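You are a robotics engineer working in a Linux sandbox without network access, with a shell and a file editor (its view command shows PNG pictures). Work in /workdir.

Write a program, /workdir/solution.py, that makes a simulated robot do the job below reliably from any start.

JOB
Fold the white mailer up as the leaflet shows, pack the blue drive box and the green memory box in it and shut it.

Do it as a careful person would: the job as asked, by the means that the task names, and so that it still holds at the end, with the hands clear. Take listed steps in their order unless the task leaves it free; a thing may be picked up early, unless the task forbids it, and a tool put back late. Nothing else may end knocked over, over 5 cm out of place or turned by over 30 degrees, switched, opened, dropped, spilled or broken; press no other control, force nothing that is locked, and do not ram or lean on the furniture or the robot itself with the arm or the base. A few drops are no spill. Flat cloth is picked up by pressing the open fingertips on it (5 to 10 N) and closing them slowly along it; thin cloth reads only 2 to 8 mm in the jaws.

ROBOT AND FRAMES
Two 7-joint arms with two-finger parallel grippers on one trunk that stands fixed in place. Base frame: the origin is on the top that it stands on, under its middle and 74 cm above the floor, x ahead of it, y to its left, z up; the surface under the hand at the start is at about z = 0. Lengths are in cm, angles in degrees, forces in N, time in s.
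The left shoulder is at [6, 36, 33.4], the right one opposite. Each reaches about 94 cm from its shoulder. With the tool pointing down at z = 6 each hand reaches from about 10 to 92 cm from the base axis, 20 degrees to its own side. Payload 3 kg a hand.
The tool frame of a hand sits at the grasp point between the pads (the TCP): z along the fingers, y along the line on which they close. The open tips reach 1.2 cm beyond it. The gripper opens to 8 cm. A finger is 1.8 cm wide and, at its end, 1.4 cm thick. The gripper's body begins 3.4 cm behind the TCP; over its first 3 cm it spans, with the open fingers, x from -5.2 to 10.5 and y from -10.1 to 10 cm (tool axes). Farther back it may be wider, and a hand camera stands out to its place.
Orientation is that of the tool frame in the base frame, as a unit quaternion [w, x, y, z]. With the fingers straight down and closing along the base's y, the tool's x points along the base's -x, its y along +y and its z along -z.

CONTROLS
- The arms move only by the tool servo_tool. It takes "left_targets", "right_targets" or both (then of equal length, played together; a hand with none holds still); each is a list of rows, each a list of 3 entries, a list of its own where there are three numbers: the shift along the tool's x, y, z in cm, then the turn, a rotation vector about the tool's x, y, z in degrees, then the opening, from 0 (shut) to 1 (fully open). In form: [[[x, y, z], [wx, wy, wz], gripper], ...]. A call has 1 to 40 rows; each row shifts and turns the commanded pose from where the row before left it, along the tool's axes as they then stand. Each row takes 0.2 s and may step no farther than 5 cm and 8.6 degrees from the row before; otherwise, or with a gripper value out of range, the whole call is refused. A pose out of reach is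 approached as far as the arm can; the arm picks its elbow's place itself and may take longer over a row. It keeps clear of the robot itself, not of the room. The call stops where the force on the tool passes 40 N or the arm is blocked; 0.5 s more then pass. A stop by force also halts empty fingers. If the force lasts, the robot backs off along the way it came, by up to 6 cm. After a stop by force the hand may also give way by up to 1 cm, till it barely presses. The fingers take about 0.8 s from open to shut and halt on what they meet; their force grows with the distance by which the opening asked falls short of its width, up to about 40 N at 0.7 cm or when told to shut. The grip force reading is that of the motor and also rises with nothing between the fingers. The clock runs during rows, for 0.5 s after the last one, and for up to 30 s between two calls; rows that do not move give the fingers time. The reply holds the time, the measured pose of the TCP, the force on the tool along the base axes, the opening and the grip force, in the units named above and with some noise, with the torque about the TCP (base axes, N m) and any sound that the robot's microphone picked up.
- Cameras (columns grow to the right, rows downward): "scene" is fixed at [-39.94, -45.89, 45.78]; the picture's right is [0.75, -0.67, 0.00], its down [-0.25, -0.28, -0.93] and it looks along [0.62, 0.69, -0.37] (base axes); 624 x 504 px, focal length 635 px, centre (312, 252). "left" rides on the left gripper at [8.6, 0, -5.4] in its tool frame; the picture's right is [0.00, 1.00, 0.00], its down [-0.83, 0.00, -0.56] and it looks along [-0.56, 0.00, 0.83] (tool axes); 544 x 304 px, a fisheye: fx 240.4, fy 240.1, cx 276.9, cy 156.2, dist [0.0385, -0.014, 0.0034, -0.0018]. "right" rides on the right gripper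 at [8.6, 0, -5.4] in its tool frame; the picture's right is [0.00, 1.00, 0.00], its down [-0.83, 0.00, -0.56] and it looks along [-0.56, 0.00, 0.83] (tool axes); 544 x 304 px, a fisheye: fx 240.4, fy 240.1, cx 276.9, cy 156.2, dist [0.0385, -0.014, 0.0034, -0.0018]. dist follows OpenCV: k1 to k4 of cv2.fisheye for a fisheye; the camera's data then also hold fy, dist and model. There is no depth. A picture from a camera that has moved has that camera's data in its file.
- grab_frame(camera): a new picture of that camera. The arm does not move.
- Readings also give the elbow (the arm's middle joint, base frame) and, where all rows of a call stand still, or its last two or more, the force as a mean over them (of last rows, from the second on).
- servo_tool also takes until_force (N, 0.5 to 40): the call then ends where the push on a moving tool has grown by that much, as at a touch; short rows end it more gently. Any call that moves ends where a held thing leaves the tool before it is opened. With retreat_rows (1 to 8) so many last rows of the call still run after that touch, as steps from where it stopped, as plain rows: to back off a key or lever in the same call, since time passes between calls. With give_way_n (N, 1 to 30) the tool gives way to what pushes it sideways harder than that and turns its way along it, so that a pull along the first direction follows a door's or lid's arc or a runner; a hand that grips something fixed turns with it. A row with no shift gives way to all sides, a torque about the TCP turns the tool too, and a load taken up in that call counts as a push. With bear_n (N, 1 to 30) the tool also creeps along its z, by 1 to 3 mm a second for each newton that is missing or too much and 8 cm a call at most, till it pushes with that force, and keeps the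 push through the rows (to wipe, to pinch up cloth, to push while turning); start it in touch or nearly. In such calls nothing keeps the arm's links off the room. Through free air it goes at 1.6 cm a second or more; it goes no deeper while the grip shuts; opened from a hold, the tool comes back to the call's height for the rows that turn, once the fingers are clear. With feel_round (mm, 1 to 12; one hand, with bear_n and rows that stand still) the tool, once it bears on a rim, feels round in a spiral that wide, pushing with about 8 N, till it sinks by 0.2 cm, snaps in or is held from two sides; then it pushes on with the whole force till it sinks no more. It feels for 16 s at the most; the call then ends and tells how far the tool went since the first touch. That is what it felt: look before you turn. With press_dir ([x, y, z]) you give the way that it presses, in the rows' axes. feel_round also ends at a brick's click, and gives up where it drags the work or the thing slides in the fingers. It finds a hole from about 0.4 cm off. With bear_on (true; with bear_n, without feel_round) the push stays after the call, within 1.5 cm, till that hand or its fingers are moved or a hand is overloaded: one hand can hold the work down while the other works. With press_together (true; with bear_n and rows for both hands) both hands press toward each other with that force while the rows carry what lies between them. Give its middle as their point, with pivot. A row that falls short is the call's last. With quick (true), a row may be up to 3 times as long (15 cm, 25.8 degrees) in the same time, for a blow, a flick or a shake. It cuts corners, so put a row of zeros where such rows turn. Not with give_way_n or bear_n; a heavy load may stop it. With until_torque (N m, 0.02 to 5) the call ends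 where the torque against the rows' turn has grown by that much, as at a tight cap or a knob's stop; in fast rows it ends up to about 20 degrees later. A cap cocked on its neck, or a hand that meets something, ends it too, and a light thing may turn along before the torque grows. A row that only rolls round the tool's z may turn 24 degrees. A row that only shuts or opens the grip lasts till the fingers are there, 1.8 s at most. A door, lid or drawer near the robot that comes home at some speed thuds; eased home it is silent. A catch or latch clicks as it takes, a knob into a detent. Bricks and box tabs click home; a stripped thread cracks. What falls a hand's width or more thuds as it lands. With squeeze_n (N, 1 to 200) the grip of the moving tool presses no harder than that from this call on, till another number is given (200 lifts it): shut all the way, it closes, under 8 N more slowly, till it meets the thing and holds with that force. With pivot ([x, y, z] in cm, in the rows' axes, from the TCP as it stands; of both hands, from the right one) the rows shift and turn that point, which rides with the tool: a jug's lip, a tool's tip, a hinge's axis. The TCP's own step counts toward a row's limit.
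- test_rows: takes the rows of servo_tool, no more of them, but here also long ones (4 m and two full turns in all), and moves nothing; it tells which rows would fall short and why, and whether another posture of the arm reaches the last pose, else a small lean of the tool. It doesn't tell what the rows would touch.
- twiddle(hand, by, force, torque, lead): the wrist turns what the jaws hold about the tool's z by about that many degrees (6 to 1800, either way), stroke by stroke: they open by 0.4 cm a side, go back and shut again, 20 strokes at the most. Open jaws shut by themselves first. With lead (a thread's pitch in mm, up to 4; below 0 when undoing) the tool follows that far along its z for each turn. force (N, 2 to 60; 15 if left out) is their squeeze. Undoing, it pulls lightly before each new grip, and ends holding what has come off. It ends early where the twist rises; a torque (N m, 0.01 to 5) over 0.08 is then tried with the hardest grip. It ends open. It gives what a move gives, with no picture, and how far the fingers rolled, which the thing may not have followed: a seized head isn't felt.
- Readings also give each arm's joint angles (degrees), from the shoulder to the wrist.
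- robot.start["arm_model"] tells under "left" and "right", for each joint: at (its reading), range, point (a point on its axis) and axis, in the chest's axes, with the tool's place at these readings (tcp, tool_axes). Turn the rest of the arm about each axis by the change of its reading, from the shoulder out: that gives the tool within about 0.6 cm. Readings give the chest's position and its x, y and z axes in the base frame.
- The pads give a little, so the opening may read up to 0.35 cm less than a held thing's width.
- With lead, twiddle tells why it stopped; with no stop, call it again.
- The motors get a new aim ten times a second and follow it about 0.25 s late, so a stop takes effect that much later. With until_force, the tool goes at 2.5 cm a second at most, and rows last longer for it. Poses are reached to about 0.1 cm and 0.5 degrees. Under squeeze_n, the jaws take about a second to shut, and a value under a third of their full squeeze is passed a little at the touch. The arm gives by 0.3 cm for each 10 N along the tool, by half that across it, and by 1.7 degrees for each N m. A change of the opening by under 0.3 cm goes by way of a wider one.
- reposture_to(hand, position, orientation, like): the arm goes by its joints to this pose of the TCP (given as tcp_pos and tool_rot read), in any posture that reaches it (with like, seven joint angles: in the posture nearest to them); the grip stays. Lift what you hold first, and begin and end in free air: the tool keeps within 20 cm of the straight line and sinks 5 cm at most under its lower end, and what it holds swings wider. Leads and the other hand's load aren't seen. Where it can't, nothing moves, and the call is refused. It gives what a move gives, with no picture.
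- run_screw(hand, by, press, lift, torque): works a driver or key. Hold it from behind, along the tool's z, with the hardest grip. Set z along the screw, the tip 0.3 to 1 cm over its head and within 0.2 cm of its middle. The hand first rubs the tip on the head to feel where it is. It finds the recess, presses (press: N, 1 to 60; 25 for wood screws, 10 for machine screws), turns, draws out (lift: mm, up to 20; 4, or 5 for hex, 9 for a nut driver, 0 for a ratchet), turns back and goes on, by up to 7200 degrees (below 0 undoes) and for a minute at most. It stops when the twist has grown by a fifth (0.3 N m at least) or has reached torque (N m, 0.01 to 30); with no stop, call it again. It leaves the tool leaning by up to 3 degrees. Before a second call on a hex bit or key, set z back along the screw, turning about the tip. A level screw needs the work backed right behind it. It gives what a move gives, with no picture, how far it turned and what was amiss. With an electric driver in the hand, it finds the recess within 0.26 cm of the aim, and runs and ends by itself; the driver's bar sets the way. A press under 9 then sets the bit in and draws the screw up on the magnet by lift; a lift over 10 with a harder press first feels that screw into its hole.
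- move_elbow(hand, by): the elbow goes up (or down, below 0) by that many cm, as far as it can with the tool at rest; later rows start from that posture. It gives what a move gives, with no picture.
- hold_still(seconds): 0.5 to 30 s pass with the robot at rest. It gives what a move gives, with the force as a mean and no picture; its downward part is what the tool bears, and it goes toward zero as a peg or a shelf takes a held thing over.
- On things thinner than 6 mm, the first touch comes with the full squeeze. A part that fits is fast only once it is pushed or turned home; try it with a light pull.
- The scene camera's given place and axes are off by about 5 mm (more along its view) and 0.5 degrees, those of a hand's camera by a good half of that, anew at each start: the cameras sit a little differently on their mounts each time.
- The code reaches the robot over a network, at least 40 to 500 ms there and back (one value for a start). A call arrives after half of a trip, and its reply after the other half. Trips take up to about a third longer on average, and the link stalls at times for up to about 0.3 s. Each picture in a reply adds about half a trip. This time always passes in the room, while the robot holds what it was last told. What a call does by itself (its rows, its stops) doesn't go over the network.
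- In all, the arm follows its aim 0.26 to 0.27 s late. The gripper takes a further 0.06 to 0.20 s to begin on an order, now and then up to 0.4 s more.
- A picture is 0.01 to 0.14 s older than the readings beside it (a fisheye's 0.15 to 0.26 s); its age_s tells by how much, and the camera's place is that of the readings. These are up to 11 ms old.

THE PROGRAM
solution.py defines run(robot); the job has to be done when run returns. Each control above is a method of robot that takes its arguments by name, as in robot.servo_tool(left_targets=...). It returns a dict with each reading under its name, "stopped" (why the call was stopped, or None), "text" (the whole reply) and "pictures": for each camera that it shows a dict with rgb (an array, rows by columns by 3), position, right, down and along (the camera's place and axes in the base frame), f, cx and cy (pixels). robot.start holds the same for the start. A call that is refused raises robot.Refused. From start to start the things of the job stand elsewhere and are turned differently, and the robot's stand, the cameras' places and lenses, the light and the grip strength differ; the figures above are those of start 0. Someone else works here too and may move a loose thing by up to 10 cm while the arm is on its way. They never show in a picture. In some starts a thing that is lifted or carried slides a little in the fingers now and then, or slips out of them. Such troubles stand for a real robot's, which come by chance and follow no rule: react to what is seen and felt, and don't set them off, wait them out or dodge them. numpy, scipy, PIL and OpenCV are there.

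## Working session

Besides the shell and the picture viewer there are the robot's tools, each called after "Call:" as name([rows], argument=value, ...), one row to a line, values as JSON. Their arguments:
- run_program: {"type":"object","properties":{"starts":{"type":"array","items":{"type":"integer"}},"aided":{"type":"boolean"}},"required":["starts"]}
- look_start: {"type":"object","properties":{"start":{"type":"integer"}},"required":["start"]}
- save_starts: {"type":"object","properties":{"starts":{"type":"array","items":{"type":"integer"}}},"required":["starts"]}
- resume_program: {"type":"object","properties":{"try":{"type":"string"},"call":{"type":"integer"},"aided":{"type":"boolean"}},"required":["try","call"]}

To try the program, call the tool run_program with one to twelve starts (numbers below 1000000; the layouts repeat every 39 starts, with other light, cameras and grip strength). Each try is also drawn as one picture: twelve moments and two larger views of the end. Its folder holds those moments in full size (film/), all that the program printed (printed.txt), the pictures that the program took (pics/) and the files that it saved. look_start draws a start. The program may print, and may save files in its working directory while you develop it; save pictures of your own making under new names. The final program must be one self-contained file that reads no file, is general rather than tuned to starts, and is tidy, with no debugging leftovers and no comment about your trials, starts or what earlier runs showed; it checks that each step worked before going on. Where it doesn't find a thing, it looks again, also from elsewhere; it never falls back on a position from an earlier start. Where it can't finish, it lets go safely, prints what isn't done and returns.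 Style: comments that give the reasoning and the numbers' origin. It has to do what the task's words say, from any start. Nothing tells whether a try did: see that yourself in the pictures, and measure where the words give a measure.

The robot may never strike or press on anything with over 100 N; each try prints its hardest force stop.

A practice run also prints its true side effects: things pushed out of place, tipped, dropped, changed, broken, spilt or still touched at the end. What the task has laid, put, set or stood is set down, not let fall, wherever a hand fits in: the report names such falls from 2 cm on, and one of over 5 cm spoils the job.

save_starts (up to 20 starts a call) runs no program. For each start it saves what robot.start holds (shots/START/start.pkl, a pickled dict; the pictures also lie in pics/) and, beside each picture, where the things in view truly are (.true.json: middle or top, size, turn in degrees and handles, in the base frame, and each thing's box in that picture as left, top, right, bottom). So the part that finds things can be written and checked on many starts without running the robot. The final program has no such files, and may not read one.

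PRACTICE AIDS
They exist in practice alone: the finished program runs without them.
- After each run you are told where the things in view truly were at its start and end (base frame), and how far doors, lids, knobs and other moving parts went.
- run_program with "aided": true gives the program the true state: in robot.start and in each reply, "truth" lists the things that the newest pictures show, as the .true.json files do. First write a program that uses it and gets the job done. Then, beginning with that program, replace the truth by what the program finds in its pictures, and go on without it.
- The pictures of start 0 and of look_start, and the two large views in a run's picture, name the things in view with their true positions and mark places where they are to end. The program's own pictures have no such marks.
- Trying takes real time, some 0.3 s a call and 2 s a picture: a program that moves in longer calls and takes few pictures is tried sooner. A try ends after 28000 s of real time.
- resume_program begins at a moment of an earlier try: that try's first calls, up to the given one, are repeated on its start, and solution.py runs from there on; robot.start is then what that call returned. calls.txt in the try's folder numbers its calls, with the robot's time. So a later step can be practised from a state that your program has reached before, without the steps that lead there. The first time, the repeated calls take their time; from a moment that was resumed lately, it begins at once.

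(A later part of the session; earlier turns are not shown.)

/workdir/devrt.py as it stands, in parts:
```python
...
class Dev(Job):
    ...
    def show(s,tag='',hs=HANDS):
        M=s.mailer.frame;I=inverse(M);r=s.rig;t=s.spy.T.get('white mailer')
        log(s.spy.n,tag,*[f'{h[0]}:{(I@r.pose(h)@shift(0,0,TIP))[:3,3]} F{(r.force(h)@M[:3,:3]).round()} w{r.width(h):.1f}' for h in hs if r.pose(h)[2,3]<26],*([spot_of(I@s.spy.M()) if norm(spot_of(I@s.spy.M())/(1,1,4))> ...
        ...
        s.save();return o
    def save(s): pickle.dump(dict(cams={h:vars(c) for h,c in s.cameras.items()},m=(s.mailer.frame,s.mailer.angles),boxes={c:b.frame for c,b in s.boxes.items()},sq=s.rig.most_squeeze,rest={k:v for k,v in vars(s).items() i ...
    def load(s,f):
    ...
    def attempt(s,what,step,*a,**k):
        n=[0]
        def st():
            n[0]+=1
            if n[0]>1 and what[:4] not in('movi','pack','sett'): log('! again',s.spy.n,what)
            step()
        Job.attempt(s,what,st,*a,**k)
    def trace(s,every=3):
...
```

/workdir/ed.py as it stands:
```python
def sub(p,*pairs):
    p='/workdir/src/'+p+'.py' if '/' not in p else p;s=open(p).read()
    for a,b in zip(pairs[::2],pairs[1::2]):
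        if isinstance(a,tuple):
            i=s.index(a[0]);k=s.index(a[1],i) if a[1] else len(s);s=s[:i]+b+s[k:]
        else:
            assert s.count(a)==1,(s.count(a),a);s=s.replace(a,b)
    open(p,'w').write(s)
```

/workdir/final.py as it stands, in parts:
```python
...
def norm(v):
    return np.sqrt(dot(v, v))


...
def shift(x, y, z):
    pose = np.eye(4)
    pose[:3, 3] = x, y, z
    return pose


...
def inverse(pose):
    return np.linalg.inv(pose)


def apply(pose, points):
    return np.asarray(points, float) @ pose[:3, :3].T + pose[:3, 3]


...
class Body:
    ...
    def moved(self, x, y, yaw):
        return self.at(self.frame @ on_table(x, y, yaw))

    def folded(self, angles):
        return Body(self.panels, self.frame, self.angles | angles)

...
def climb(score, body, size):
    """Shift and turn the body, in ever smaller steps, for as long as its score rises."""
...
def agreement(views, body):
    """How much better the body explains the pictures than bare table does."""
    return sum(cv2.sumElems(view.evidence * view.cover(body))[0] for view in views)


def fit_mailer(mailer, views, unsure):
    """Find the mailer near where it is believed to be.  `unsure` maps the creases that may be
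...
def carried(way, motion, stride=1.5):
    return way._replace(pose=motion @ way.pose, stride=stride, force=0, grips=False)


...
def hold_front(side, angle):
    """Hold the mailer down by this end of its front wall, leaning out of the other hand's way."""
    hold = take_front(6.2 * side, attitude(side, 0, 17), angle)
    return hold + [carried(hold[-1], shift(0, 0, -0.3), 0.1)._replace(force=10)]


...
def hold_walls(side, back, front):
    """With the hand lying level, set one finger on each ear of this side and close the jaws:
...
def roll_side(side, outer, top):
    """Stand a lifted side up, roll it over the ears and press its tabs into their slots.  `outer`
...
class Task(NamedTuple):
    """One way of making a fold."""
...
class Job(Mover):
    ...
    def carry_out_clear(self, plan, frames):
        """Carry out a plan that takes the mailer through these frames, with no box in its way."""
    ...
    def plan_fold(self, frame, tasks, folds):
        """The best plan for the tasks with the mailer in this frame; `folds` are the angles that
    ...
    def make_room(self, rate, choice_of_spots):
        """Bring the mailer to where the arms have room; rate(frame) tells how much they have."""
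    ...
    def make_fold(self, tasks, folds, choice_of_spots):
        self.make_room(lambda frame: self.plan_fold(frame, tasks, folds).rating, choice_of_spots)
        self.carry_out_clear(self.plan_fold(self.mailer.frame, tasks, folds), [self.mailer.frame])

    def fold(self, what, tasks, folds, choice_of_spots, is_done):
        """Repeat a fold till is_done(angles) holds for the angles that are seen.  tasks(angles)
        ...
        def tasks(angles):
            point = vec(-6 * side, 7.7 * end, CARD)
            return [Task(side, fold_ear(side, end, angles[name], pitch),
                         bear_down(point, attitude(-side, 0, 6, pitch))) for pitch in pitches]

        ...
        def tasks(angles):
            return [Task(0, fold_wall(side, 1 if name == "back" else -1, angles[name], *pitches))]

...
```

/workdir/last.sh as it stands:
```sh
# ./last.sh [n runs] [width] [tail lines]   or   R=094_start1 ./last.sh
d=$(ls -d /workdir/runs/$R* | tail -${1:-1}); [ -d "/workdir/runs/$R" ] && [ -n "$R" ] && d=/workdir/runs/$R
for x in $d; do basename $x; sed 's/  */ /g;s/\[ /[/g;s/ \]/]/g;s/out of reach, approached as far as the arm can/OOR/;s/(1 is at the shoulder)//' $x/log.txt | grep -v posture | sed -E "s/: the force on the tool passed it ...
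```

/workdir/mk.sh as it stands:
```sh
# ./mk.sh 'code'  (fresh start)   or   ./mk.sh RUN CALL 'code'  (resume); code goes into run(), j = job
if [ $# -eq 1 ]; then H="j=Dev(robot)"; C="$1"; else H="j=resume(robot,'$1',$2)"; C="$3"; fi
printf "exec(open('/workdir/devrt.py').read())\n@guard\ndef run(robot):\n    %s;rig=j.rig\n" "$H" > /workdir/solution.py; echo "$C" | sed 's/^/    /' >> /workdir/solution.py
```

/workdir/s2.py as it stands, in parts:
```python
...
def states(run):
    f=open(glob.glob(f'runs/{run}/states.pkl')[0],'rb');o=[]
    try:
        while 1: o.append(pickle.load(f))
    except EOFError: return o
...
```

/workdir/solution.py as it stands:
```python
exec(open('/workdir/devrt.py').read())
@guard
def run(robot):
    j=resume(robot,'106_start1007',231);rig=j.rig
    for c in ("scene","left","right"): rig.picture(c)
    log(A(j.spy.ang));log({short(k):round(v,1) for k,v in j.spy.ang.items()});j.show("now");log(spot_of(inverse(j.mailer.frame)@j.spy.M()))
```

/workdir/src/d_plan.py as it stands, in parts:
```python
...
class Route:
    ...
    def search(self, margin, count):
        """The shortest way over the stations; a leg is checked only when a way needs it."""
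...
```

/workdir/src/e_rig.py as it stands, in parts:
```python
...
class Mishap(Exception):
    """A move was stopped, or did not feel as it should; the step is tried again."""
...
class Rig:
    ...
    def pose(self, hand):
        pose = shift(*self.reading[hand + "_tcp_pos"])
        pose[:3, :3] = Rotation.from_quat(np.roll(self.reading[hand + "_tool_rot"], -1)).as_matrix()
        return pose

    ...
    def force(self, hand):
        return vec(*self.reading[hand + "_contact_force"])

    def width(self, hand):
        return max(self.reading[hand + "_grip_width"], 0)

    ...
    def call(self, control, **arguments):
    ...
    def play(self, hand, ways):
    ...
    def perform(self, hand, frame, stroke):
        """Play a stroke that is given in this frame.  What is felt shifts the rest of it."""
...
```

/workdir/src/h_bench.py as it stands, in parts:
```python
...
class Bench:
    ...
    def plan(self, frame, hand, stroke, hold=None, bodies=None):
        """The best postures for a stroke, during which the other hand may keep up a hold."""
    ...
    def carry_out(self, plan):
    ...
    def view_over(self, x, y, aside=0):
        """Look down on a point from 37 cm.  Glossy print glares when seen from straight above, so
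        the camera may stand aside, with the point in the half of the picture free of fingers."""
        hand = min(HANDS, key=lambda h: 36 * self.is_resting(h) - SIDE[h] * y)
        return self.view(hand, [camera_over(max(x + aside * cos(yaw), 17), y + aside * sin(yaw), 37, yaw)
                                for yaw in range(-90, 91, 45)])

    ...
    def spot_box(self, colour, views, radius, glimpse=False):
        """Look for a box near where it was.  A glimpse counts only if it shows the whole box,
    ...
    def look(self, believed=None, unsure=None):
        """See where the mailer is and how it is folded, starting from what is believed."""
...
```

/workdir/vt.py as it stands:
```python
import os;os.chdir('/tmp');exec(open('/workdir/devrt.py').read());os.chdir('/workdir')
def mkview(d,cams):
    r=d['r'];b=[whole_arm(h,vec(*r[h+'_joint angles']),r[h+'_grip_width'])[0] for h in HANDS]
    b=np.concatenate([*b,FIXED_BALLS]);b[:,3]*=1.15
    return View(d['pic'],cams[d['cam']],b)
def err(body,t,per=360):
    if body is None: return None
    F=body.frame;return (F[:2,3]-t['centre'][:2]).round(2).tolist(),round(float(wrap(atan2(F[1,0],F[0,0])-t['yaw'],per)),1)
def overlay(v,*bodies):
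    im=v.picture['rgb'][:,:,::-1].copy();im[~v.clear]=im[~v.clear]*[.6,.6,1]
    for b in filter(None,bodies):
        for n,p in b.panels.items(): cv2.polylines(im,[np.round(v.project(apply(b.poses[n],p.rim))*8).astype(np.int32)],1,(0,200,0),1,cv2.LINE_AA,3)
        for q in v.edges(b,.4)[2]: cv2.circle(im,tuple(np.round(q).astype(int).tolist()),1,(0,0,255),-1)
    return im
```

```bash
cd /workdir && cat > t2.py <<'E'
from ed import sub
sub('e_rig','''    squeeze: float = 200
''','''    squeeze: float = 24  # a much harder grip on thin card sets off the 40 N stop
''',
'''self.clicks, self.most_squeeze = 0, 200''','''self.clicks = self.full_squeeze = 0''',
'''        if max(self.reading[hand + "_grip_force"] for hand in HANDS) > 33:
            self.most_squeeze = 27  # on card, so strong a grip would set off the 40 N stop
''','''        self.full_squeeze = max(self.full_squeeze, *(self.reading[h + "_grip_force"] for h in HANDS))
''',
'''            self.call("servo_tool", squeeze_n=min(part[0].squeeze, self.most_squeeze),
                      **{hand + "_targets": rows})
''','''            # A limit slows the jaws, and lessens their force only if it is under 3/4 of the full one.
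            squeeze = part[0].squeeze if part[0].squeeze < 0.75 * self.full_squeeze else 200
            self.call("servo_tool", squeeze_n=squeeze, **{hand + "_targets": rows})
''')
sub('g_strokes','''    lock = [at(5.1, 2.3, 2.5, 0)] * 3 + [at(6.8, 2.3, 0, 0)] + [at(7.16, 2.4, 0, 0, 0.2)] * 6
''','''    lock = [at(5.1, 2.3, 2.5, 0)] * 3 + [at(6.8, 2.3, 0, 0)] + [at(7.16, 2.4, 0, 0, 0.2)] * 6
    lock = [way._replace(squeeze=200) for way in lock]
''','''    lock += [at(7.16, 1.4, 0, 0, 0.15, 22, squeeze=10)]
    stroke += lock + [way._replace(spare=True) for way in lock] * 2
    stroke += [at(6.56, 1.4, 1.2, 0)] * 3 + [at(6.56, 1.3, 1.2, 0, 0.15, 24)]
''','''    lock += [at(7.16, 1.4, 0, 0, 0.15, 22, squeeze=10)]
    lock += [at(6.56, 1.4, 1.2, 0)] * 3 + [at(6.56, 1.3, 1.2, 0, 0.15, 24)]
    stroke += lock + [way._replace(spare=True) for way in lock] * 3
''')
sub('i_move','''        for hand, tilt, half_turn in product(hands, tilts, (0, 180)):''','''        for hand, tilt, half_turn in product(hands, tilts, (0, 180)):''')
sub('b_arm','''JOINT_LOW = vec(-164, -99, -164, 6, -164, -33, -209)
''','''JOINT_LOW = vec(-164, -99, -164, 55, -164, -33, -209)  # a straighter arm swings its elbow at will
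''')
E
python3 t2.py; sed -i 's/sq=s.rig.most_squeeze/fs=s.rig.full_squeeze/;s/s.rig.most_squeeze=d.get(.sq.,200)/s.rig.full_squeeze=d.get("fs",42)/' devrt.py; grep -c full_squeeze devrt.py
cat >> devrt.py <<'E'
def roll_test(j,side,dx=0,dy=0,every=0):
    a=j.mailer.angles;F=j.mailer.frame
    hold=hold_walls(-1,a['back'],a['front']) if side==1 else hold_front(1,a['front'])
    st=[w._replace(pose=shift(dx*side,dy,0)@w.pose) for w in roll_side(side,a['outer',side],a['top',side])]
    p=j.plan_fold(F,[Task(side,st,hold)],[{'back':84,'front':84}])
    feel=j.rig.feel
    def f(h,d,N):
        o=feel(h,d,N);j.show(f'feel{N} c{j.rig.clicks}',[h]);return o
    j.rig.feel=f
    if every: j.trace(every)
    j.carry_out(p);j.show('end')
E
./mk.sh 106_start1021 160 'j.look();roll_test(j,1,-.45)'
```

```text
2
```

Call:
resume_program(try="106_start1021", call=160, aided=true)

```text
start 1021: the program ran to its end; ended at 572 s after 27 calls; force stops 2, the hardest at 40 N; side effects: none; picture: runs/109_start1021/film.png
truly, at the start (base frame, cm): white mailer middle [24.1, 0.5, 0.2], turned 78.0 degrees; blue drive box middle [31.8, -32.2, 0.8], turned -137.0 degrees; white mailer inside top [23.7, 0.6, 0.3], turned 78.0 degrees; green memory box middle [26.3, 37.4, 0.8], turned 153.0 degrees; white mailer right front ear middle [34.5, 9.4, 0.2], turned to -0.0 degrees (shut 90.0, open 0.0); white mailer right inner wall middle [28.1, 18.4, 0.2], turned to 0.0 degrees (shut 90.0, open 0.0); white mailer right wall top middle [27.4, 15.3, 0.2], turned to 0.0 degrees (shut 90.0, open 0.0); white mailer right outer wall middle [26.7, 12.1, 0.2], turned to -0.0 degrees (shut 90.0, open 0.0); white mailer front wall middle [32.2, -1.3, 0.2], turned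 to 0.0 degrees (shut 90.0, open 0.0); white mailer left front ear middle [29.8, -11.8, 0.2], turned to -0.0 degrees (shut 90.0, open 0.0); white mailer right back ear middle [18.4, 12.9, 0.2], turned to 0.0 degrees (shut 90.0, open 0.0)
truly, at the end (base frame, cm): white mailer middle [28.9, -10.0, 0.2], turned 94.0 degrees; blue drive box middle [36.9, -41.1, 0.8], turned -90.0 degrees; white mailer inside top [28.5, -10.0, 0.3], turned 94.0 degrees; green memory box middle [36.0, 27.7, 0.8], turned -90.0 degrees; white mailer right wall top middle [28.4, -1.5, 6.1], turned to 88.9 degrees (shut 90.0, open 0.0); white mailer right inner wall middle [28.4, -1.9, 3.2], turned to 90.4 degrees (shut 90.0, open 0.0); white mailer right outer wall middle [28.4, -1.1, 3.1], turned to 89.5 degrees (shut 90.0, open 0.0); white mailer right front ear middle [31.7, -1.3, 3.2], turned to 89.4 degrees (shut 90.0, open 0.0); white mailer right lid wing middle [22.5, -0.5, 11.3], turned to 0.2 degrees (shut 90.0, open 0.0); white mailer right back ear middle [25.3, -1.7, 3.0], turned to 89.4 degrees (shut 90.0, open 0.0); white mailer lid middle [23.1, -10.3, 11.3], turned to -0.3 degrees (shut 90.0, open 0.0); white mailer front wall middle [34.6, -9.6, 3.1], turned to 83.7 degrees (shut 90.0, open 0.0); white mailer back wall middle [23.4, -10.3, 3.1], turned to 88.1 degrees (shut 90.0, open 0.0); white mailer tuck flap middle [22.8, -10.4, 19.1], turned to 0.0 degrees (shut 90.0, open 0.0); white mailer left front ear middle [32.8, -18.5, 3.2], turned to 82.7 degrees (shut 90.0, open 0.0); white mailer left back ear middle [26.3, -19.0, 3.0], turned to 82.1 degrees (shut 90.0, open 0.0)
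truly, parts that move: white mailer right front ear turns from 90 (shut) to 0 (open) degrees: -0 at the start, -0 to 143.4 on the way, 89.4 at the end; white mailer right inner wall turns from 90 (shut) to 0 (open) degrees: 0 at the start, 0 to 109.6 on the way, 90.4 at the end; white mailer right wall top turns from 90 (shut) to 0 (open) degrees: 0 at the start, 0 to 98.3 on the way, 88.9 at the end; white mailer right outer wall turns from 90 (shut) to 0 (open) degrees: -0 at the start, -0 to 90.5 on the way, 89.5 at the end; white mailer front wall turns from 90 (shut) to 0 (open) degrees: 0 at the start, -0.2 to 87.5 on the way, 83.7 at the end; white mailer left front ear turns from 90 (shut) to 0 (open) degrees: -0 at the start, -0 to 144.2 on the way, 82.7 at the end; white mailer right back ear turns from 90 (shut) to 0 (open) degrees: 0 at the start, 0 to 142.9 on the way, 89.4 at the end; white mailer right lid wing turns from 90 (shut) to 0 (open) degrees: 0 at the start, 0 to 0.3 on the way, 0.2 at the end
```

```bash
cd /workdir && ./last.sh 1 200
```

```text
109_start1021
162 t503 see [29.9 -9.8 100.] | F43
167 feel12 c0 r:[-7.6 1.2 7.6] F[-0. -0. 12.] w8.0 tilt1 F43 rt5 ro23
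168 feel20 c0 r:[-7.6 -0.3 7.] F[-1. -3. 19.] w8.0 B52
169 feel20 c0 r:[-7.6 0.1 5.3] F[-2. -1. 20.] w0.2 B87 F86
 172>> stopped in row 2 (right hand) at 40 N
 174>> stopped in row 4 (right hand) at 40 N
 178>> heard: click, click
178 feel22 c2 l:[7.9 -0.3 2.1] F[5. 2. 20.] w1.0 [-0.6 0.1 0.] lbe88 lfe88 B90 ri100 rt80 ro90
181 feel24 c2 l:[7.8 -0.3 1.5] F[4. 2. 24.] w1.2 [-0.6 0.1 0.] ri91 rt90
187 end l:[8. -0.2 7.9] F[-0. 0. -0.] w3.0 [-0. 1. -6.] lbe82 lfe83
```

```bash
cd /workdir && cat > t2.py <<'E'
from ed import sub
sub('h_bench','''            self.rig.perform(holder, frame, plan.hold[:1])
''','''            self.rig.play(holder, [Way(frame @ plan.hold[0].pose, self.rig.aim[holder].opening)])
''')
E
python3 t2.py; ./mk.sh 106_start1021 160 'j.look();roll_test(j,1,.6)'
```

```text
(no output)
```

Call:
resume_program(try="106_start1021", call=160, aided=true)

```text
start 1021: the program ran to its end; ended at 564 s after 22 calls; force stops 0; side effects: none; picture: runs/110_start1021/film.png
truly, at the start (base frame, cm): white mailer middle [24.1, 0.5, 0.2], turned 78.0 degrees; blue drive box middle [31.8, -32.2, 0.8], turned -137.0 degrees; white mailer inside top [23.7, 0.6, 0.3], turned 78.0 degrees; green memory box middle [26.3, 37.4, 0.8], turned 153.0 degrees; white mailer right front ear middle [34.5, 9.4, 0.2], turned to -0.0 degrees (shut 90.0, open 0.0); white mailer right inner wall middle [28.1, 18.4, 0.2], turned to 0.0 degrees (shut 90.0, open 0.0); white mailer right wall top middle [27.4, 15.3, 0.2], turned to 0.0 degrees (shut 90.0, open 0.0); white mailer right outer wall middle [26.7, 12.1, 0.2], turned to -0.0 degrees (shut 90.0, open 0.0); white mailer front wall middle [32.2, -1.3, 0.2], turned to 0.0 degrees (shut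 90.0, open 0.0); white mailer left front ear middle [29.8, -11.8, 0.2], turned to -0.0 degrees (shut 90.0, open 0.0); white mailer right back ear middle [18.4, 12.9, 0.2], turned to 0.0 degrees (shut 90.0, open 0.0)
truly, at the end (base frame, cm): white mailer middle [29.8, -9.1, 0.2], turned 100.0 degrees; blue drive box middle [36.9, -41.1, 0.8], turned -90.0 degrees; white mailer inside top [29.4, -9.2, 0.3], turned 100.0 degrees; green memory box middle [36.0, 27.7, 0.8], turned -90.0 degrees; white mailer right wall top middle [28.4, -0.7, 6.1], turned to 87.7 degrees (shut 90.0, open 0.0); white mailer right inner wall middle [28.5, -1.1, 3.2], turned to 91.6 degrees (shut 90.0, open 0.0); white mailer right outer wall middle [28.3, -0.4, 3.1], turned to 89.5 degrees (shut 90.0, open 0.0); white mailer right lid wing middle [22.5, -0.4, 11.3], turned to 0.2 degrees (shut 90.0, open 0.0); white mailer right front ear middle [31.7, -0.2, 3.2], turned to 89.4 degrees (shut 90.0, open 0.0); white mailer right back ear middle [25.3, -1.3, 3.0], turned to 89.5 degrees (shut 90.0, open 0.0); white mailer lid middle [24.1, -10.1, 11.3], turned to -0.7 degrees (shut 90.0, open 0.0); white mailer front wall middle [35.5, -8.2, 3.1], turned to 83.5 degrees (shut 90.0, open 0.0); white mailer back wall middle [24.4, -10.1, 3.1], turned to 88.4 degrees (shut 90.0, open 0.0); white mailer tuck flap middle [23.8, -10.2, 19.1], turned to 0.0 degrees (shut 90.0, open 0.0); white mailer left front ear middle [34.8, -17.7, 3.2], turned to 70.4 degrees (shut 90.0, open 0.0); white mailer left back ear middle [28.2, -18.9, 3.0], turned to 68.0 degrees (shut 90.0, open 0.0)
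truly, parts that move: white mailer right front ear turns from 90 (shut) to 0 (open) degrees: -0 at the start, -0 to 90 on the way, 89.4 at the end; white mailer right inner wall turns from 90 (shut) to 0 (open) degrees: 0 at the start, 0 to 111.2 on the way, 91.6 at the end; white mailer right wall top turns from 90 (shut) to 0 (open) degrees: 0 at the start, 0 to 96.4 on the way, 87.7 at the end; white mailer right outer wall turns from 90 (shut) to 0 (open) degrees: -0 at the start, -0 to 90.4 on the way, 89.5 at the end; white mailer front wall turns from 90 (shut) to 0 (open) degrees: 0 at the start, 0 to 87.6 on the way, 83.5 at the end; white mailer left front ear turns from 90 (shut) to 0 (open) degrees: -0 at the start, -0 to 82.8 on the way, 70.4 at the end; white mailer right back ear turns from 90 (shut) to 0 (open) degrees: 0 at the start, 0 to 89.9 on the way, 89.5 at the end; white mailer lid turns from 90 (shut) to 0 (open) degrees: -0.1 at the start, -0.8 to -0.1 on the way, -0.7 at the end
```

```bash
cd /workdir && ./last.sh 1 200
```

```text
110_start1021
162 t503 see [29.9 -9.8 100.] | F43
167 feel12 c0 r:[-7.6 1.2 7.6] F[-1. -1. 10.] w8.0 tilt1 F43 rt5 ro23
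168 feel20 c0 r:[-7.7 -0.3 7.] F[-2. -1. 20.] w8.0 B53
169 feel20 c0 r:[-7.6 0.1 5.4] F[-3. 1. 20.] w0.3 B88 F85
174 feel22 c0 l:[9.2 -0.3 2.1] F[10. 4. 19.] w0.9 [0.7 -0.1 0.] lbe69 lfe71 ri109 rt71 ro90
 175>> heard: click, click
177 feel24 c2 l:[9. -0.4 1.5] F[5. 2. 23.] w1.3 [0.6 -0. 0.] B90 F88 ri92 rt89
182 end l:[9.1 -0.3 8.] F[-1. -0. 1.] w3.0 [0.7 -0.1 0.] F84
```

```bash
cd /workdir && cat > t2.py <<'E'
from s2 import *
R=Rig.__new__(Rig)
for run,h,a,b in (('106_start1016','left',54,92),('106_start1012','left',55,72),('106_start1013','right',53,59),('106_start1007','left',78,82)):
  print(run)
  for r in states(run):
    if a<=r['n']<=b:
        R.reading=r;p=R.pose(h)
        if p[2,3]<3.5: print(r['n'],(p@shift(0,0,TIP))[:3,3],'x',p[:3,0].round(2),'y',p[:3,1].round(2),'z',p[:3,2].round(2),R.force(h).round(),r[h+'_wrist_torque'],R.width(h),(r['stopped'] or '')[:18])
E
python3 t2.py | sed 's/  */ /g'
```

```text
106_start1016
55 [26.5 10.8 0.2] x [ 0.2 -1. -0.1] y [-1. -0.2 -0.1] z [ 0. 0.1 -1. ] [0. 1. 1.] [-0.04, -0.01, 0.01] 0.35 
56 [26.5 10.8 0.2] x [ 0.2 -1. -0.1] y [-1. -0.2 -0.1] z [ 0. 0.1 -1. ] [-0. 4. 4.] [0.02, 0.08, -0.05] 0.3 
57 [27.1 9.7 0.2] x [ 0.2 -1. -0.1] y [-1. -0.2 -0. ] z [ 0. 0.1 -1. ] [1. 1. 4.] [-0.04, 0.04, -0.01] 0.33 stopped in row 6 (
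58 [27.1 9.7 0.2] x [ 0.2 -1. -0.1] y [-1. -0.2 -0. ] z [ 0. 0.1 -1. ] [0. 2. 5.] [-0.03, 0.06, 0.0] 0.33 
59 [27.8 9.1 0.2] x [ 0.2 -1. -0.1] y [-1. -0.2 -0.1] z [ 0. 0.1 -1. ] [-0. 0. 3.] [0.02, 0.05, 0.0] 0.35 stopped in row 5 (
60 [27.8 9.1 0.2] x [ 0.2 -1. -0.1] y [-1. -0.2 -0.1] z [ 0. 0.1 -1. ] [-0. 1. 4.] [0.04, 0.06, -0.05] 0.35 
61 [28.8 8. 0.2] x [ 0.2 -1. -0.1] y [-1. -0.2 -0. ] z [ 0. 0.1 -1. ] [-0. 0. 1.] [0.02, 0.03, -0.01] 0.35 stopped in row 6 (
62 [28.8 8. 0.2] x [ 0.2 -1. -0.1] y [-1. -0.2 -0. ] z [ 0. 0.1 -1. ] [ 1. -1. 0.] [-0.04, -0.02, 0.01] 1.84 
67 [28.3 8.7 0.2] x [ 0.2 -1. -0.1] y [-1. -0.2 -0.1] z [ 0. 0.1 -1. ] [-0. 4. 7.] [-0.05, 0.07, -0.01] 0.45 
68 [29.7 6.2 0.2] x [ 0.2 -1. -0.1] y [-1. -0.2 -0.1] z [ 0. 0.1 -1. ] [-0. 0. 1.] [0.01, 0.02, 0.01] 0.48 stopped in row 10 
69 [29.7 6.3 0.2] x [ 0.2 -1. -0.1] y [-1. -0.2 -0.1] z [ 0. 0.1 -1. ] [ 0. -0. 1.] [-0.01, 0.06, -0.01] 0.48 
70 [31.2 3.9 0.2] x [ 0.2 -1. -0.1] y [-1. -0.2 -0.1] z [ 0. 0.1 -1. ] [1. 0. 4.] [-0.02, 0.03, -0.01] 0.48 stopped in row 11 
71 [31.2 3.9 0.2] x [ 0.2 -1. -0.1] y [-1. -0.2 -0.1] z [ 0. 0.1 -1. ] [0. 1. 3.] [0.0, 0.05, -0.02] 0.48 
72 [32.9 0.8 0.2] x [ 0.2 -1. -0.1] y [-1. -0.2 -0. ] z [ 0. 0.1 -1. ] [-1. 2. 3.] [0.0, 0.09, -0.03] 0.48 stopped in row 12 
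73 [33. 0.8 0.2] x [ 0.2 -1. -0.1] y [-1. -0.2 -0. ] z [ 0. 0.1 -1. ] [2. 1. 3.] [-0.05, 0.04, 0.02] 1.97 
89 [16.4 8. 0.7] x [-0.1 1. -0.1] y [ 0.9 0.1 -0.3] z [-0.3 -0.1 -0.9] [-2. 4. 12.] [0.17, -0.14, 0.08] 0.41 
90 [16.5 8. 0.6] x [-0.1 1. -0.1] y [ 0.9 0.1 -0.3] z [-0.3 -0.1 -0.9] [-1. 2. 18.] [0.15, -0.18, 0.01] 0.39 
91 [16.5 8. 0.6] x [-0.1 1. -0.1] y [ 0.9 0.1 -0.3] z [-0.3 -0.1 -0.9] [ 0. 1. 19.] [0.2, -0.22, 0.0] 0.39 
92 [16.5 8. 0.6] x [-0.1 1. -0.1] y [ 0.9 0.1 -0.3] z [-0.3 -0.1 -0.9] [-1. 1. 18.] [0.19, -0.16, 0.0] 0.39 
106_start1012
55 [20.1 6.1 0.8] x [-0.4 0.9 -0.2] y [ 0.9 0.3 -0.3] z [-0.1 -0.3 -0.9] [0. 2. 7.] [0.11, -0.03, 0.01] 0.28 
56 [20.1 6.1 0.7] x [-0.4 0.9 -0.2] y [ 0.9 0.3 -0.2] z [-0.1 -0.3 -0.9] [-1. 0. 9.] [0.1, -0.07, -0.01] 0.28 
57 [20.8 5. 0.8] x [-0.4 0.9 -0.2] y [ 0.9 0.3 -0.2] z [-0.1 -0.3 -0.9] [-1. 1. 7.] [0.07, -0.03, 0.05] 0.3 stopped in row 4 (
58 [20.8 5. 0.8] x [-0.4 0.9 -0.2] y [ 0.9 0.3 -0.2] z [-0.1 -0.3 -0.9] [-0. 0. 6.] [0.09, -0.03, -0.01] 0.29 
59 [22. 3.2 0.8] x [-0.4 0.9 -0.2] y [ 0.9 0.3 -0.2] z [-0.1 -0.3 -0.9] [-2. 2. 6.] [0.08, -0.05, 0.01] 0.29 stopped in row 6 (
60 [22. 3.2 0.8] x [-0.4 0.9 -0.2] y [ 0.9 0.3 -0.2] z [-0.1 -0.3 -0.9] [-1. 1. 7.] [0.09, -0.05, 0.07] 0.29 
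61 [24.1 -0.2 0.8] x [-0.4 0.9 -0.2] y [ 0.9 0.3 -0.2] z [-0.1 -0.3 -0.9] [-1. 0. 5.] [0.06, -0.04, 0.06] 0.28 stopped in row 10 
62 [24. -0.2 1. ] x [-0.4 0.9 -0.2] y [ 0.9 0.3 -0.2] z [-0.1 -0.3 -0.9] [-1. -0. 4.] [0.04, 0.0, 0.02] 1.78 
68 [18.6 14. 0.8] x [-0.3 0.9 -0.2] y [ 0.9 0.3 -0.3] z [-0.2 -0.3 -0.9] [1. 0. 8.] [0.07, -0.08, 0.03] 0.46 
106_start1013
53 [ 17.1 -14.6 0.5] x [ 0.1 -1. 0.1] y [-0.9 -0.1 0.3] z [-0.3 -0.1 -0.9] [-2. -1. 8.] [0.04, -0.03, 0.03] 0.02 
54 [ 17. -14.2 0.5] x [ 0.1 -1. 0.1] y [-0.9 -0.1 0.3] z [-0.3 -0.1 -0.9] [ 2. -16. 8.] [-0.16, -0.1, -0.12] 0.02 
106_start1007
78 [18.8 4.2 0.8] x [-0.2 0.9 -0.2] y [ 0.9 0.2 -0.3] z [-0.2 -0.3 -0.9] [-1. 0. 6.] [0.07, -0.07, -0.03] 0.34 
79 [18.9 4.2 0.7] x [-0.2 0.9 -0.2] y [ 0.9 0.2 -0.3] z [-0.2 -0.3 -0.9] [ 1. -0. 9.] [0.1, -0.13, -0.01] 0.35 
80 [23.3 -2.9 0.8] x [-0.2 0.9 -0.2] y [ 0.9 0.2 -0.3] z [-0.2 -0.3 -0.9] [-1. 0. 7.] [0.1, -0.07, 0.04] 0.34 stopped in row 17 
81 [23.3 -2.9 0.8] x [-0.2 0.9 -0.2] y [ 0.9 0.2 -0.3] z [-0.2 -0.3 -0.9] [-1. 0. 6.] [0.07, -0.02, 0.05] 0.34 
```

```bash
cd /workdir && cat > t2.py <<'E'
from ed import sub
sub('e_rig','''steps, jerks = self.steps(hand, ways), 0''','''steps, jerks = self.steps(hand, ways), []''',
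'''                # move goes on; a real loss shows in the opening, which the carrier checks.
                jerks += 1 if "limit at 40 N" in text else 0 if "left the tool" in text else 3
                if jerks > 2:
                    raise Mishap(self.reading["stopped"])
''','''                # move goes on, unless it is stuck; a real loss shows in the opening.
                jerks.append(self.pose(hand)[:3, 3])
                is_stuck = np.sum(norm(jerks - jerks[-1]) < 1) > 2
                if is_stuck or not re.search("limit at 40 N|left the tool", text):
                    raise Mishap(self.reading["stopped"])
''')
sub('f_see','''def fit_mailer(mailer, views, unsure):
    """Find the mailer near where it is believed to be.  `unsure` maps the creases that may be
    anywhere to their ranges; the others are only let creep a little."""
    def score(body):
        return agreement(views, body)

    mailer = climb(score, mailer, 4)
    for name, (low, high) in unsure.items():
        # Where the outline does not tell, the believed angle stays.
        believed = mailer.angles[name]
        mailer = max((mailer.folded({name: angle}) for angle in (believed, *range(low, high + 1, 6))),
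                     key=lambda body: score(body) - 0.6 * abs(body.angles[name] - believed))
    mailer = climb(score, mailer, 1)
''','''def fit_mailer(guesses, views, unsure):
    """Find the mailer near the best of these guesses.  The creases in `unsure` may be at any angle;
    the others are only let creep a little."""
    def score(body):
        return agreement(views, body)

    mailer = max((climb(score, guess, 4) for guess in guesses), key=score)
    for name in unsure:
        # Where the outline does not tell, the believed angle stays.
        believed = mailer.angles[name]
        mailer = max((mailer.folded({name: angle}) for angle in (believed, *range(0, 97, 6))),
                     key=lambda body: score(body) - 0.6 * abs(body.angles[name] - believed))
    mailer = climb(score, mailer, 1)
''','''    loose = list(dict.fromkeys([*loose, *unsure]))
''','''    loose += [(name, side) for side in (1, -1) for name in ("outer", "inner")
              if 20 < mailer.angles["inner", side] < 75]
    loose = list(dict.fromkeys([*loose, *unsure]))
''')
sub('h_bench',('''    def look(self, believed=None, unsure=None):''','''        raise Mishap("the mailer does not look as it should")'''),'''    def look(self, states=({},), unsure=()):
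        """See where the mailer is, and which of these folded states it is in."""
        x, y, _ = apply(self.mailer.frame, (0, 1, 0))
        views, guesses = [], [self.mailer.folded(angles) for angles in states]
        for dx, dy in ((0, 0), (6, 10), (6, -10)):
            views.append(self.view_over(x + dx, y + dy))
            if dy > 0:  # the first look has failed, so somebody may have moved it
                steps = list(product(range(-12, 13, 4), range(-12, 13, 4), range(-40, 41, 20)))
                guesses = [max((guess.moved(*step) for step in steps),
                               key=lambda body: agreement(views, body)) for guess in guesses]
            mailer, seen = fit_mailer(guesses, views, unsure if dy >= 0 else list(BLANK)[1:])
            if seen > 0.7:
                self.mailer = mailer
                for colour in self.boxes:
                    self.spot_box(colour, views, 13, glimpse=True)
                return views
        raise Mishap("the mailer does not look as it should")''')
E
cat ed.py; python3 t2.py; tail -22 src/h_bench.py; grep -n 'look(' src/*.py
```

```text
def sub(p,*pairs):
    p='/workdir/src/'+p+'.py' if '/' not in p else p;s=open(p).read()
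    for a,b in zip(pairs[::2],pairs[1::2]):
        if isinstance(a,tuple):
            i=s.index(a[0]);k=s.index(a[1],i) if a[1] else len(s);s=s[:i]+b+s[k:]
        else:
            assert s.count(a)==1,(s.count(a),a);s=s.replace(a,b)
    open(p,'w').write(s)
        self.boxes[colour] = box
        return True

    def look(self, states=({},), unsure=()):
        """See where the mailer is, and which of these folded states it is in."""
        x, y, _ = apply(self.mailer.frame, (0, 1, 0))
        views, guesses = [], [self.mailer.folded(angles) for angles in states]
        for dx, dy in ((0, 0), (6, 10), (6, -10)):
            views.append(self.view_over(x + dx, y + dy))
            if dy > 0:  # the first look has failed, so somebody may have moved it
                steps = list(product(range(-12, 13, 4), range(-12, 13, 4), range(-40, 41, 20)))
                guesses = [max((guess.moved(*step) for step in steps),
                               key=lambda body: agreement(views, body)) for guess in guesses]
            mailer, seen = fit_mailer(guesses, views, unsure if dy >= 0 else list(BLANK)[1:])
            if seen > 0.7:
                self.mailer = mailer
                for colour in self.boxes:
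                    self.spot_box(colour, views, 13, glimpse=True)
                return views
        raise Mishap("the mailer does not look as it should")        raise Mishap("the mailer does not look as it should")


src/h_bench.py:224:    def look(self, states=({},), unsure=()):
src/j_job.py:43:                    look()
src/j_job.py:92:            self.look(self.mailer.at(frames[-1]))
src/j_job.py:115:            self.look(self.mailer.folded(folds[-1]), unsure)
src/j_job.py:117:        self.attempt(what, step, lambda: is_done(self.mailer.angles), lambda: self.look(unsure=unsure))
src/j_job.py:197:                return look()
src/j_job.py:204:        def look():
src/j_job.py:207:                if any(lies_inside(view, self.mailer, colour) for view in self.look()):
```

```bash
cd /workdir && cat > t2.py <<'E'
from ed import sub
sub('h_bench','''should")        raise Mishap("the mailer does not look as it should")''','''should")''')
sub('j_job','''            self.look(self.mailer.at(frames[-1]))
''','''            self.mailer = self.mailer.at(frames[-1])
            self.look()
''',('''    def make_fold(self, tasks, folds''','''    def ear(self'''),'''    def fold(self, what, tasks, folds, choice_of_spots, is_done, failures=()):
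        """Repeat a fold till is_done(angles) holds for the angles that are seen.  tasks(angles)
        gives ways to make it, and the last of `folds` is what should stay of it.  Else it is left
        as one of `failures`, or at any angle if none are given."""
        def plan_at(frame):
            return self.plan_fold(frame, tasks(self.mailer.angles), folds)

        def step():
            self.make_room(lambda frame: plan_at(frame).rating, choice_of_spots)
            self.carry_out_clear(plan_at(self.mailer.frame), [self.mailer.frame])
            self.mailer = self.mailer.folded(folds[-1])
            look()

        def look():
            self.look([folds[-1], *failures] if failures else [{}], () if failures else folds[-1])

        self.attempt(what, step, lambda: is_done(self.mailer.angles), look)

''',('''        self.fold("rolling a side over"''','''    def fold_up'''),'''        lifted = self.mailer.angles
        sprung_back = lifted | dict(zip(strip, (52, 48, 52)))
        self.fold("rolling a side over", rolls, [walls, dict.fromkeys(strip, 90) | walls], choice_of_spots,
                  lambda angles: angles[outer] > 75 and self.rig.clicks >= clicks + 2, [lifted, sprung_back])

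''')
E
python3 t2.py; grep -n 'make_fold\|\.look(\|fit_mailer' *.py | grep -v 'final\|good\|solution'; cat >> devrt.py <<'E'
def spoil_roll():
    "the first roll is made without its lock"
    real=roll_side;n=[0]
    def f(side,o,t):
        s=real(side,o,t)
        if t<35:
            k=next(i for i,w in enumerate(s) if w.squeeze==200);s=s[:k+3]+s[k+2:k+3]*100+s[-4:]
        return s
    globals()['roll_side']=f
E
./mk.sh 106_start1021 160 'j.look();spoil_roll();j.side(1);j.side(-1);log("END",A(j.spy.ang))'
```

```text
devrt.py:51:        try: o=Job.look(s,*a,**k)
t2.py:3:sub('j_job','''            self.look(self.mailer.at(frames[-1]))
t2.py:5:            self.look()
t2.py:6:''',('''    def make_fold(self, tasks, folds''','''    def ear(self'''),'''    def fold(self, what, tasks, folds, choice_of_spots, is_done, failures=()):
t2.py:20:            self.look([folds[-1], *failures] if failures else [{}], () if failures else folds[-1])
```

Call:
resume_program(try="106_start1021", call=160, aided=true)

```text
start 1021: the program ran to its end; ended at 784 s after 99 calls; force stops 4, the hardest at 53 N; side effects: none; picture: runs/111_start1021/film.png
truly, at the start (base frame, cm): white mailer middle [24.1, 0.5, 0.2], turned 78.0 degrees; blue drive box middle [31.8, -32.2, 0.8], turned -137.0 degrees; white mailer inside top [23.7, 0.6, 0.3], turned 78.0 degrees; green memory box middle [26.3, 37.4, 0.8], turned 153.0 degrees; white mailer right front ear middle [34.5, 9.4, 0.2], turned to -0.0 degrees (shut 90.0, open 0.0); white mailer right inner wall middle [28.1, 18.4, 0.2], turned to 0.0 degrees (shut 90.0, open 0.0); white mailer right wall top middle [27.4, 15.3, 0.2], turned to 0.0 degrees (shut 90.0, open 0.0); white mailer right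 outer wall middle [26.7, 12.1, 0.2], turned to -0.0 degrees (shut 90.0, open 0.0); white mailer front wall middle [32.2, -1.3, 0.2], turned to 0.0 degrees (shut 90.0, open 0.0); white mailer left front ear middle [29.8, -11.8, 0.2], turned to -0.0 degrees (shut 90.0, open 0.0); white mailer right back ear middle [18.4, 12.9, 0.2], turned to 0.0 degrees (shut 90.0, open 0.0)
truly, at the end (base frame, cm): white mailer middle [30.0, -9.8, 0.2], turned 101.0 degrees; blue drive box middle [36.9, -41.1, 0.8], turned -90.0 degrees; white mailer inside top [29.6, -9.9, 0.3], turned 101.0 degrees; green memory box middle [36.0, 27.7, 0.8], turned -90.0 degrees; white mailer right inner wall middle [28.1, 0.6, 7.0], turned to 52.8 degrees (shut 90.0, open 0.0); white mailer lid middle [17.1, -12.2, 8.1], turned to -0.5 degrees (shut 90.0, open 0.0); white mailer right front ear middle [33.5, -0.2, 3.8], turned to 82.1 degrees (shut 90.0, open 0.0); white mailer tuck flap middle [11.7, -13.2, 13.7], turned to -0.0 degrees (shut 90.0, open 0.0); white mailer front wall middle [37.1, -8.5, 2.5], turned to 53.1 degrees (shut 90.0, open 0.0); white mailer right back ear middle [22.9, -2.2, 3.8], turned to 82.0 degrees (shut 90.0, open 0.0); white mailer right lid wing middle [15.2, -2.6, 8.2], turned to 0.2 degrees (shut 90.0, open 0.0); white mailer left front ear middle [37.0, -18.1, 3.7], turned to 65.9 degrees (shut 90.0, open 0.0); white mailer right outer wall middle [28.1, 0.8, 2.3], turned to 47.2 degrees (shut 90.0, open 0.0); white mailer back wall middle [22.7, -11.2, 2.3], turned to 45.9 degrees (shut 90.0, open 0.0); white mailer left lid wing middle [18.8, -21.9, 8.2], turned to 0.1 degrees (shut 90.0, open 0.0); white mailer left back ear middle [26.1, -20.2, 3.7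], turned to 65.4 degrees (shut 90.0, open 0.0)
truly, parts that move: white mailer right front ear turns from 90 (shut) to 0 (open) degrees: -0 at the start, -0 to 90.2 on the way, 82.1 at the end; white mailer right inner wall turns from 90 (shut) to 0 (open) degrees: 0 at the start, 0 to 72.5 on the way, 52.8 at the end; white mailer right wall top turns from 90 (shut) to 0 (open) degrees: 0 at the start, 0 to 97.8 on the way, 40.7 at the end; white mailer right outer wall turns from 90 (shut) to 0 (open) degrees: -0 at the start, -0 to 90.1 on the way, 47.2 at the end; white mailer front wall turns from 90 (shut) to 0 (open) degrees: 0 at the start, 0 to 91.5 on the way, 53.1 at the end; white mailer left front ear turns from 90 (shut) to 0 (open) degrees: -0 at the start, -0 to 84.2 on the way, 65.9 at the end; white mailer right back ear turns from 90 (shut) to 0 (open) degrees: 0 at the start, 0 to 89.6 on the way, 82 at the end; white mailer lid turns from 90 (shut) to 0 (open) degrees: -0.1 at the start, -0.8 to -0.1 on the way, -0.5 at the end
```

```bash
cd /workdir && ./last.sh 1 200
```

```text
111_start1021
162 t503 see [29.9 -9.8 100.] | F43
181 t576 L2.8 see [30. -9.8 99.4] ro54 rt48 ri52 | lbe78 ri34 rt58
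! again 181 rolling a side over
 192>> stopped in row 23 (left hand) at 53 N
! 192 rolling a side over: stopped in row 23 (left hand) at 53 N (the readin
200 t629 L2.6 see [30.2 -10.1 102.8] B46 ro51 | lbe65 lfe69 F53 rt41
! again 200 rolling a side over
 208>> stopped in row 19 (right hand) at 42 N
! 208 rolling a side over: stopped in row 19 (right hand) at 42 N (the readi
216 t671 L2.2 r12:0.35 see [30. -10. 103.9] | lbe65 lfe66 F53 rt41
! again 216 rolling a side over
 224>> stopped in row 18 (right hand) at 42 N
! 224 rolling a side over: stopped in row 18 (right hand) at 42 N (the readi
232 t714 L1.9 r12:0.38 see [28.9 -9.4 107.7] F50 | lbe65 lfe66 rt41
! again 232 rolling a side over
241 t738 L2.0 see [30. -10.1 99.9] | lbe66 lfe66 rt41
 251>> stopped in row 19 (right hand) at 41 N
! 251 rolling a side over: stopped in row 19 (right hand) at 41 N (the readi
259 t783 L2.3 r12:0.36 see [29.9 -9.8 100.6] F47 | lbe65 lfe66 F53 rt41
CRASH Unfinished('rolling a side over') [('run', 5), ('side', 160), ('fold', 121), ('attempt', 72), ('attempt', 52)]
```

```bash
cd /workdir && ./mk.sh 111_start1021 181 'j.look();j.once();roll_test(j,1,every=2)'; head -3 runs/111_start1021/calls.txt; wc -l runs/111_start1021/calls.txt
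```

```text
1 1.3 s servo_tool
2 2.8 s servo_tool
3 4.8 s reposture_to
259 runs/111_start1021/calls.txt
```

Call:
resume_program(try="111_start1021", call=181, aided=true)

```text
start 1021: the program ran to its end; ended at 658 s after 42 calls; force stops 0; side effects: none; picture: runs/112_start1021/film.png
truly, at the start (base frame, cm): white mailer middle [24.1, 0.5, 0.2], turned 78.0 degrees; blue drive box middle [31.8, -32.2, 0.8], turned -137.0 degrees; white mailer inside top [23.7, 0.6, 0.3], turned 78.0 degrees; green memory box middle [26.3, 37.4, 0.8], turned 153.0 degrees; white mailer right front ear middle [34.5, 9.4, 0.2], turned to -0.0 degrees (shut 90.0, open 0.0); white mailer right inner wall middle [28.1, 18.4, 0.2], turned to 0.0 degrees (shut 90.0, open 0.0); white mailer right wall top middle [27.4, 15.3, 0.2], turned to 0.0 degrees (shut 90.0, open 0.0); white mailer right outer wall middle [26.7, 12.1, 0.2], turned to -0.0 degrees (shut 90.0, open 0.0); white mailer front wall middle [32.2, -1.3, 0.2], turned to 0.0 degrees (shut 90.0, open 0.0); white mailer left front ear middle [29.8, -11.8, 0.2], turned to -0.0 degrees (shut 90.0, open 0.0); white mailer right back ear middle [18.4, 12.9, 0.2], turned to 0.0 degrees (shut 90.0, open 0.0)
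truly, at the end (base frame, cm): white mailer middle [29.5, -9.5, 0.2], turned 96.0 degrees; blue drive box middle [36.9, -41.1, 0.8], turned -90.0 degrees; white mailer inside top [29.1, -9.5, 0.3], turned 96.0 degrees; green memory box middle [36.0, 27.7, 0.8], turned -90.0 degrees; white mailer right wall top middle [28.5, -1.0, 6.1], turned to 89.2 degrees (shut 90.0, open 0.0); white mailer right inner wall middle [28.6, -1.4, 3.2], turned to 90.2 degrees (shut 90.0, open 0.0); white mailer right outer wall middle [28.5, -0.7, 3.1], turned to 89.5 degrees (shut 90.0, open 0.0); white mailer right front ear middle [31.9, -0.7, 3.2], turned to 89.4 degrees (shut 90.0, open 0.0); white mailer right lid wing middle [22.7, -0.3, 11.3], turned to 0.2 degrees (shut 90.0, open 0.0); white mailer right back ear middle [25.5, -1.4, 3.0], turned to 89.5 degrees (shut 90.0, open 0.0); white mailer lid middle [23.7, -10.1, 11.3], turned to -0.5 degrees (shut 90.0, open 0.0); white mailer front wall middle [35.2, -8.9, 3.1], turned to 83.7 degrees (shut 90.0, open 0.0); white mailer back wall middle [24.0, -10.1, 3.1], turned to 88.4 degrees (shut 90.0, open 0.0); white mailer tuck flap middle [23.5, -10.2, 19.1], turned to -0.0 degrees (shut 90.0, open 0.0); white mailer left front ear middle [33.8, -18.0, 3.2], turned to 79.1 degrees (shut 90.0, open 0.0); white mailer left back ear middle [27.3, -18.8, 3.0], turned to 77.2 degrees (shut 90.0, open 0.0)
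truly, parts that move: white mailer right front ear turns from 90 (shut) to 0 (open) degrees: -0 at the start, -0 to 114.8 on the way, 89.4 at the end; white mailer right inner wall turns from 90 (shut) to 0 (open) degrees: 0 at the start, 0 to 110.9 on the way, 90.2 at the end; white mailer right wall top turns from 90 (shut) to 0 (open) degrees: 0 at the start, 0 to 97.8 on the way, 89.2 at the end; white mailer right outer wall turns from 90 (shut) to 0 (open) degrees: -0 at the start, -0 to 90.5 on the way, 89.5 at the end; white mailer front wall turns from 90 (shut) to 0 (open) degrees: 0 at the start, 0 to 91.5 on the way, 83.7 at the end; white mailer left front ear turns from 90 (shut) to 0 (open) degrees: -0 at the start, -0 to 84.2 on the way, 79.1 at the end; white mailer right back ear turns from 90 (shut) to 0 (open) degrees: 0 at the start, 0 to 90.1 on the way, 89.5 at the end; white mailer lid turns from 90 (shut) to 0 (open) degrees: -0.1 at the start, -0.8 to -0.1 on the way, -0.5 at the end
```

```bash
cd /workdir && ./last.sh 1 200 16
```

```text
112_start1021
203 w16 o-1 r:[-7.8 -0. 5.2] F[-1. -1. 16.] w0.2 
204 feel20 c0 r:[-7.8 -0. 5.2] F[-3. -2. 20.] w0.1 
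205 w1 o19 l:[14.3 -0.3 9.6] F[0. -0. -0.] w5.0 
206 w3 o18 l:[10. -0.3 5.1] F[2. -0. 4.] w5.0 ri43 rt74 ro55
207 w5 o18 l:[8.4 -0.3 5.3] F[4. -1. 11.] w5.0 ri61 F92 rt56 rfe115 ro71
208 w8 o19 l:[7. -0.3 4.] F[1. -1. 1.] w4.2 ri48 rt78 ro90
210 w12 o19 l:[7.6 -0.2 2.3] F[2. 1. 1.] w2.5 ri59 B91 rt98
211 w19 o19 l:[8.3 -0.3 2.6] F[-3. -0. 3.] w0.9 ri111 rt69
213 w28 o18 l:[8.4 -0.3 2.3] F[1. -0. -0.] w1.0 
 214>> heard: click, click
214 w29 o18 l:[8.4 -0.3 1.8] F[4. -1. 11.] w1.0 ri99 rt81
216 feel22 c2 l:[8.4 -0.2 1.6] F[7. -0. 20.] w1.0 
217 w3 o18 l:[8.3 -0.3 1.5] F[5. 0. 20.] w1.4 ri90 rt90
218 feel24 c2 l:[8.3 -0.3 1.5] F[4. -0. 23.] w1.2 
219 w3 o20 l:[8.4 -0.3 7.8] F[0. 0. -1.] w3.0 
223 end l:[8.4 -0.2 7.8] F[0. -1. -1.] w3.0 [0.4 0.4 -3.5] F84
```

```bash
cd /workdir && cat > t2.py <<'E'
from ed import sub
sub('g_strokes',('''    else:  # it was rolled before''','''    # A hard pinch'''),'''        stroke += [at(3.9, 5, 5, 0, 0.5)]
    else:  # it has sprung back; the inner finger stays high till the outer one has stood it up
        crease, outer = shift(8.83 * side, 0, CARD / 2), max(outer, 45)
        stroke = [carried(at(3.9, z, opening, lean), crease @ ry(side * (90 - a)) @ inverse(crease), 0.7)
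                  for z, opening, lean, a in [(11, 5, 0, outer),
                                              *np.linspace((5, 5, 0, outer), (4.8, 4.2, 22, 90), 5)]]
        stroke += [at(3.7, 5, 4.2, 0, 0.5)]
    stroke += [at(3.7, 4, 4.2, 0, 0.5), at(3.7, 2.3, 4.2, 0, 0.5)]
''')
E
python3 t2.py; ./mk.sh 111_start1021 181 'j.look();spoil_roll();j.side(1);j.side(-1);log("END",A(j.spy.ang))'
```

```text
(no output)
```

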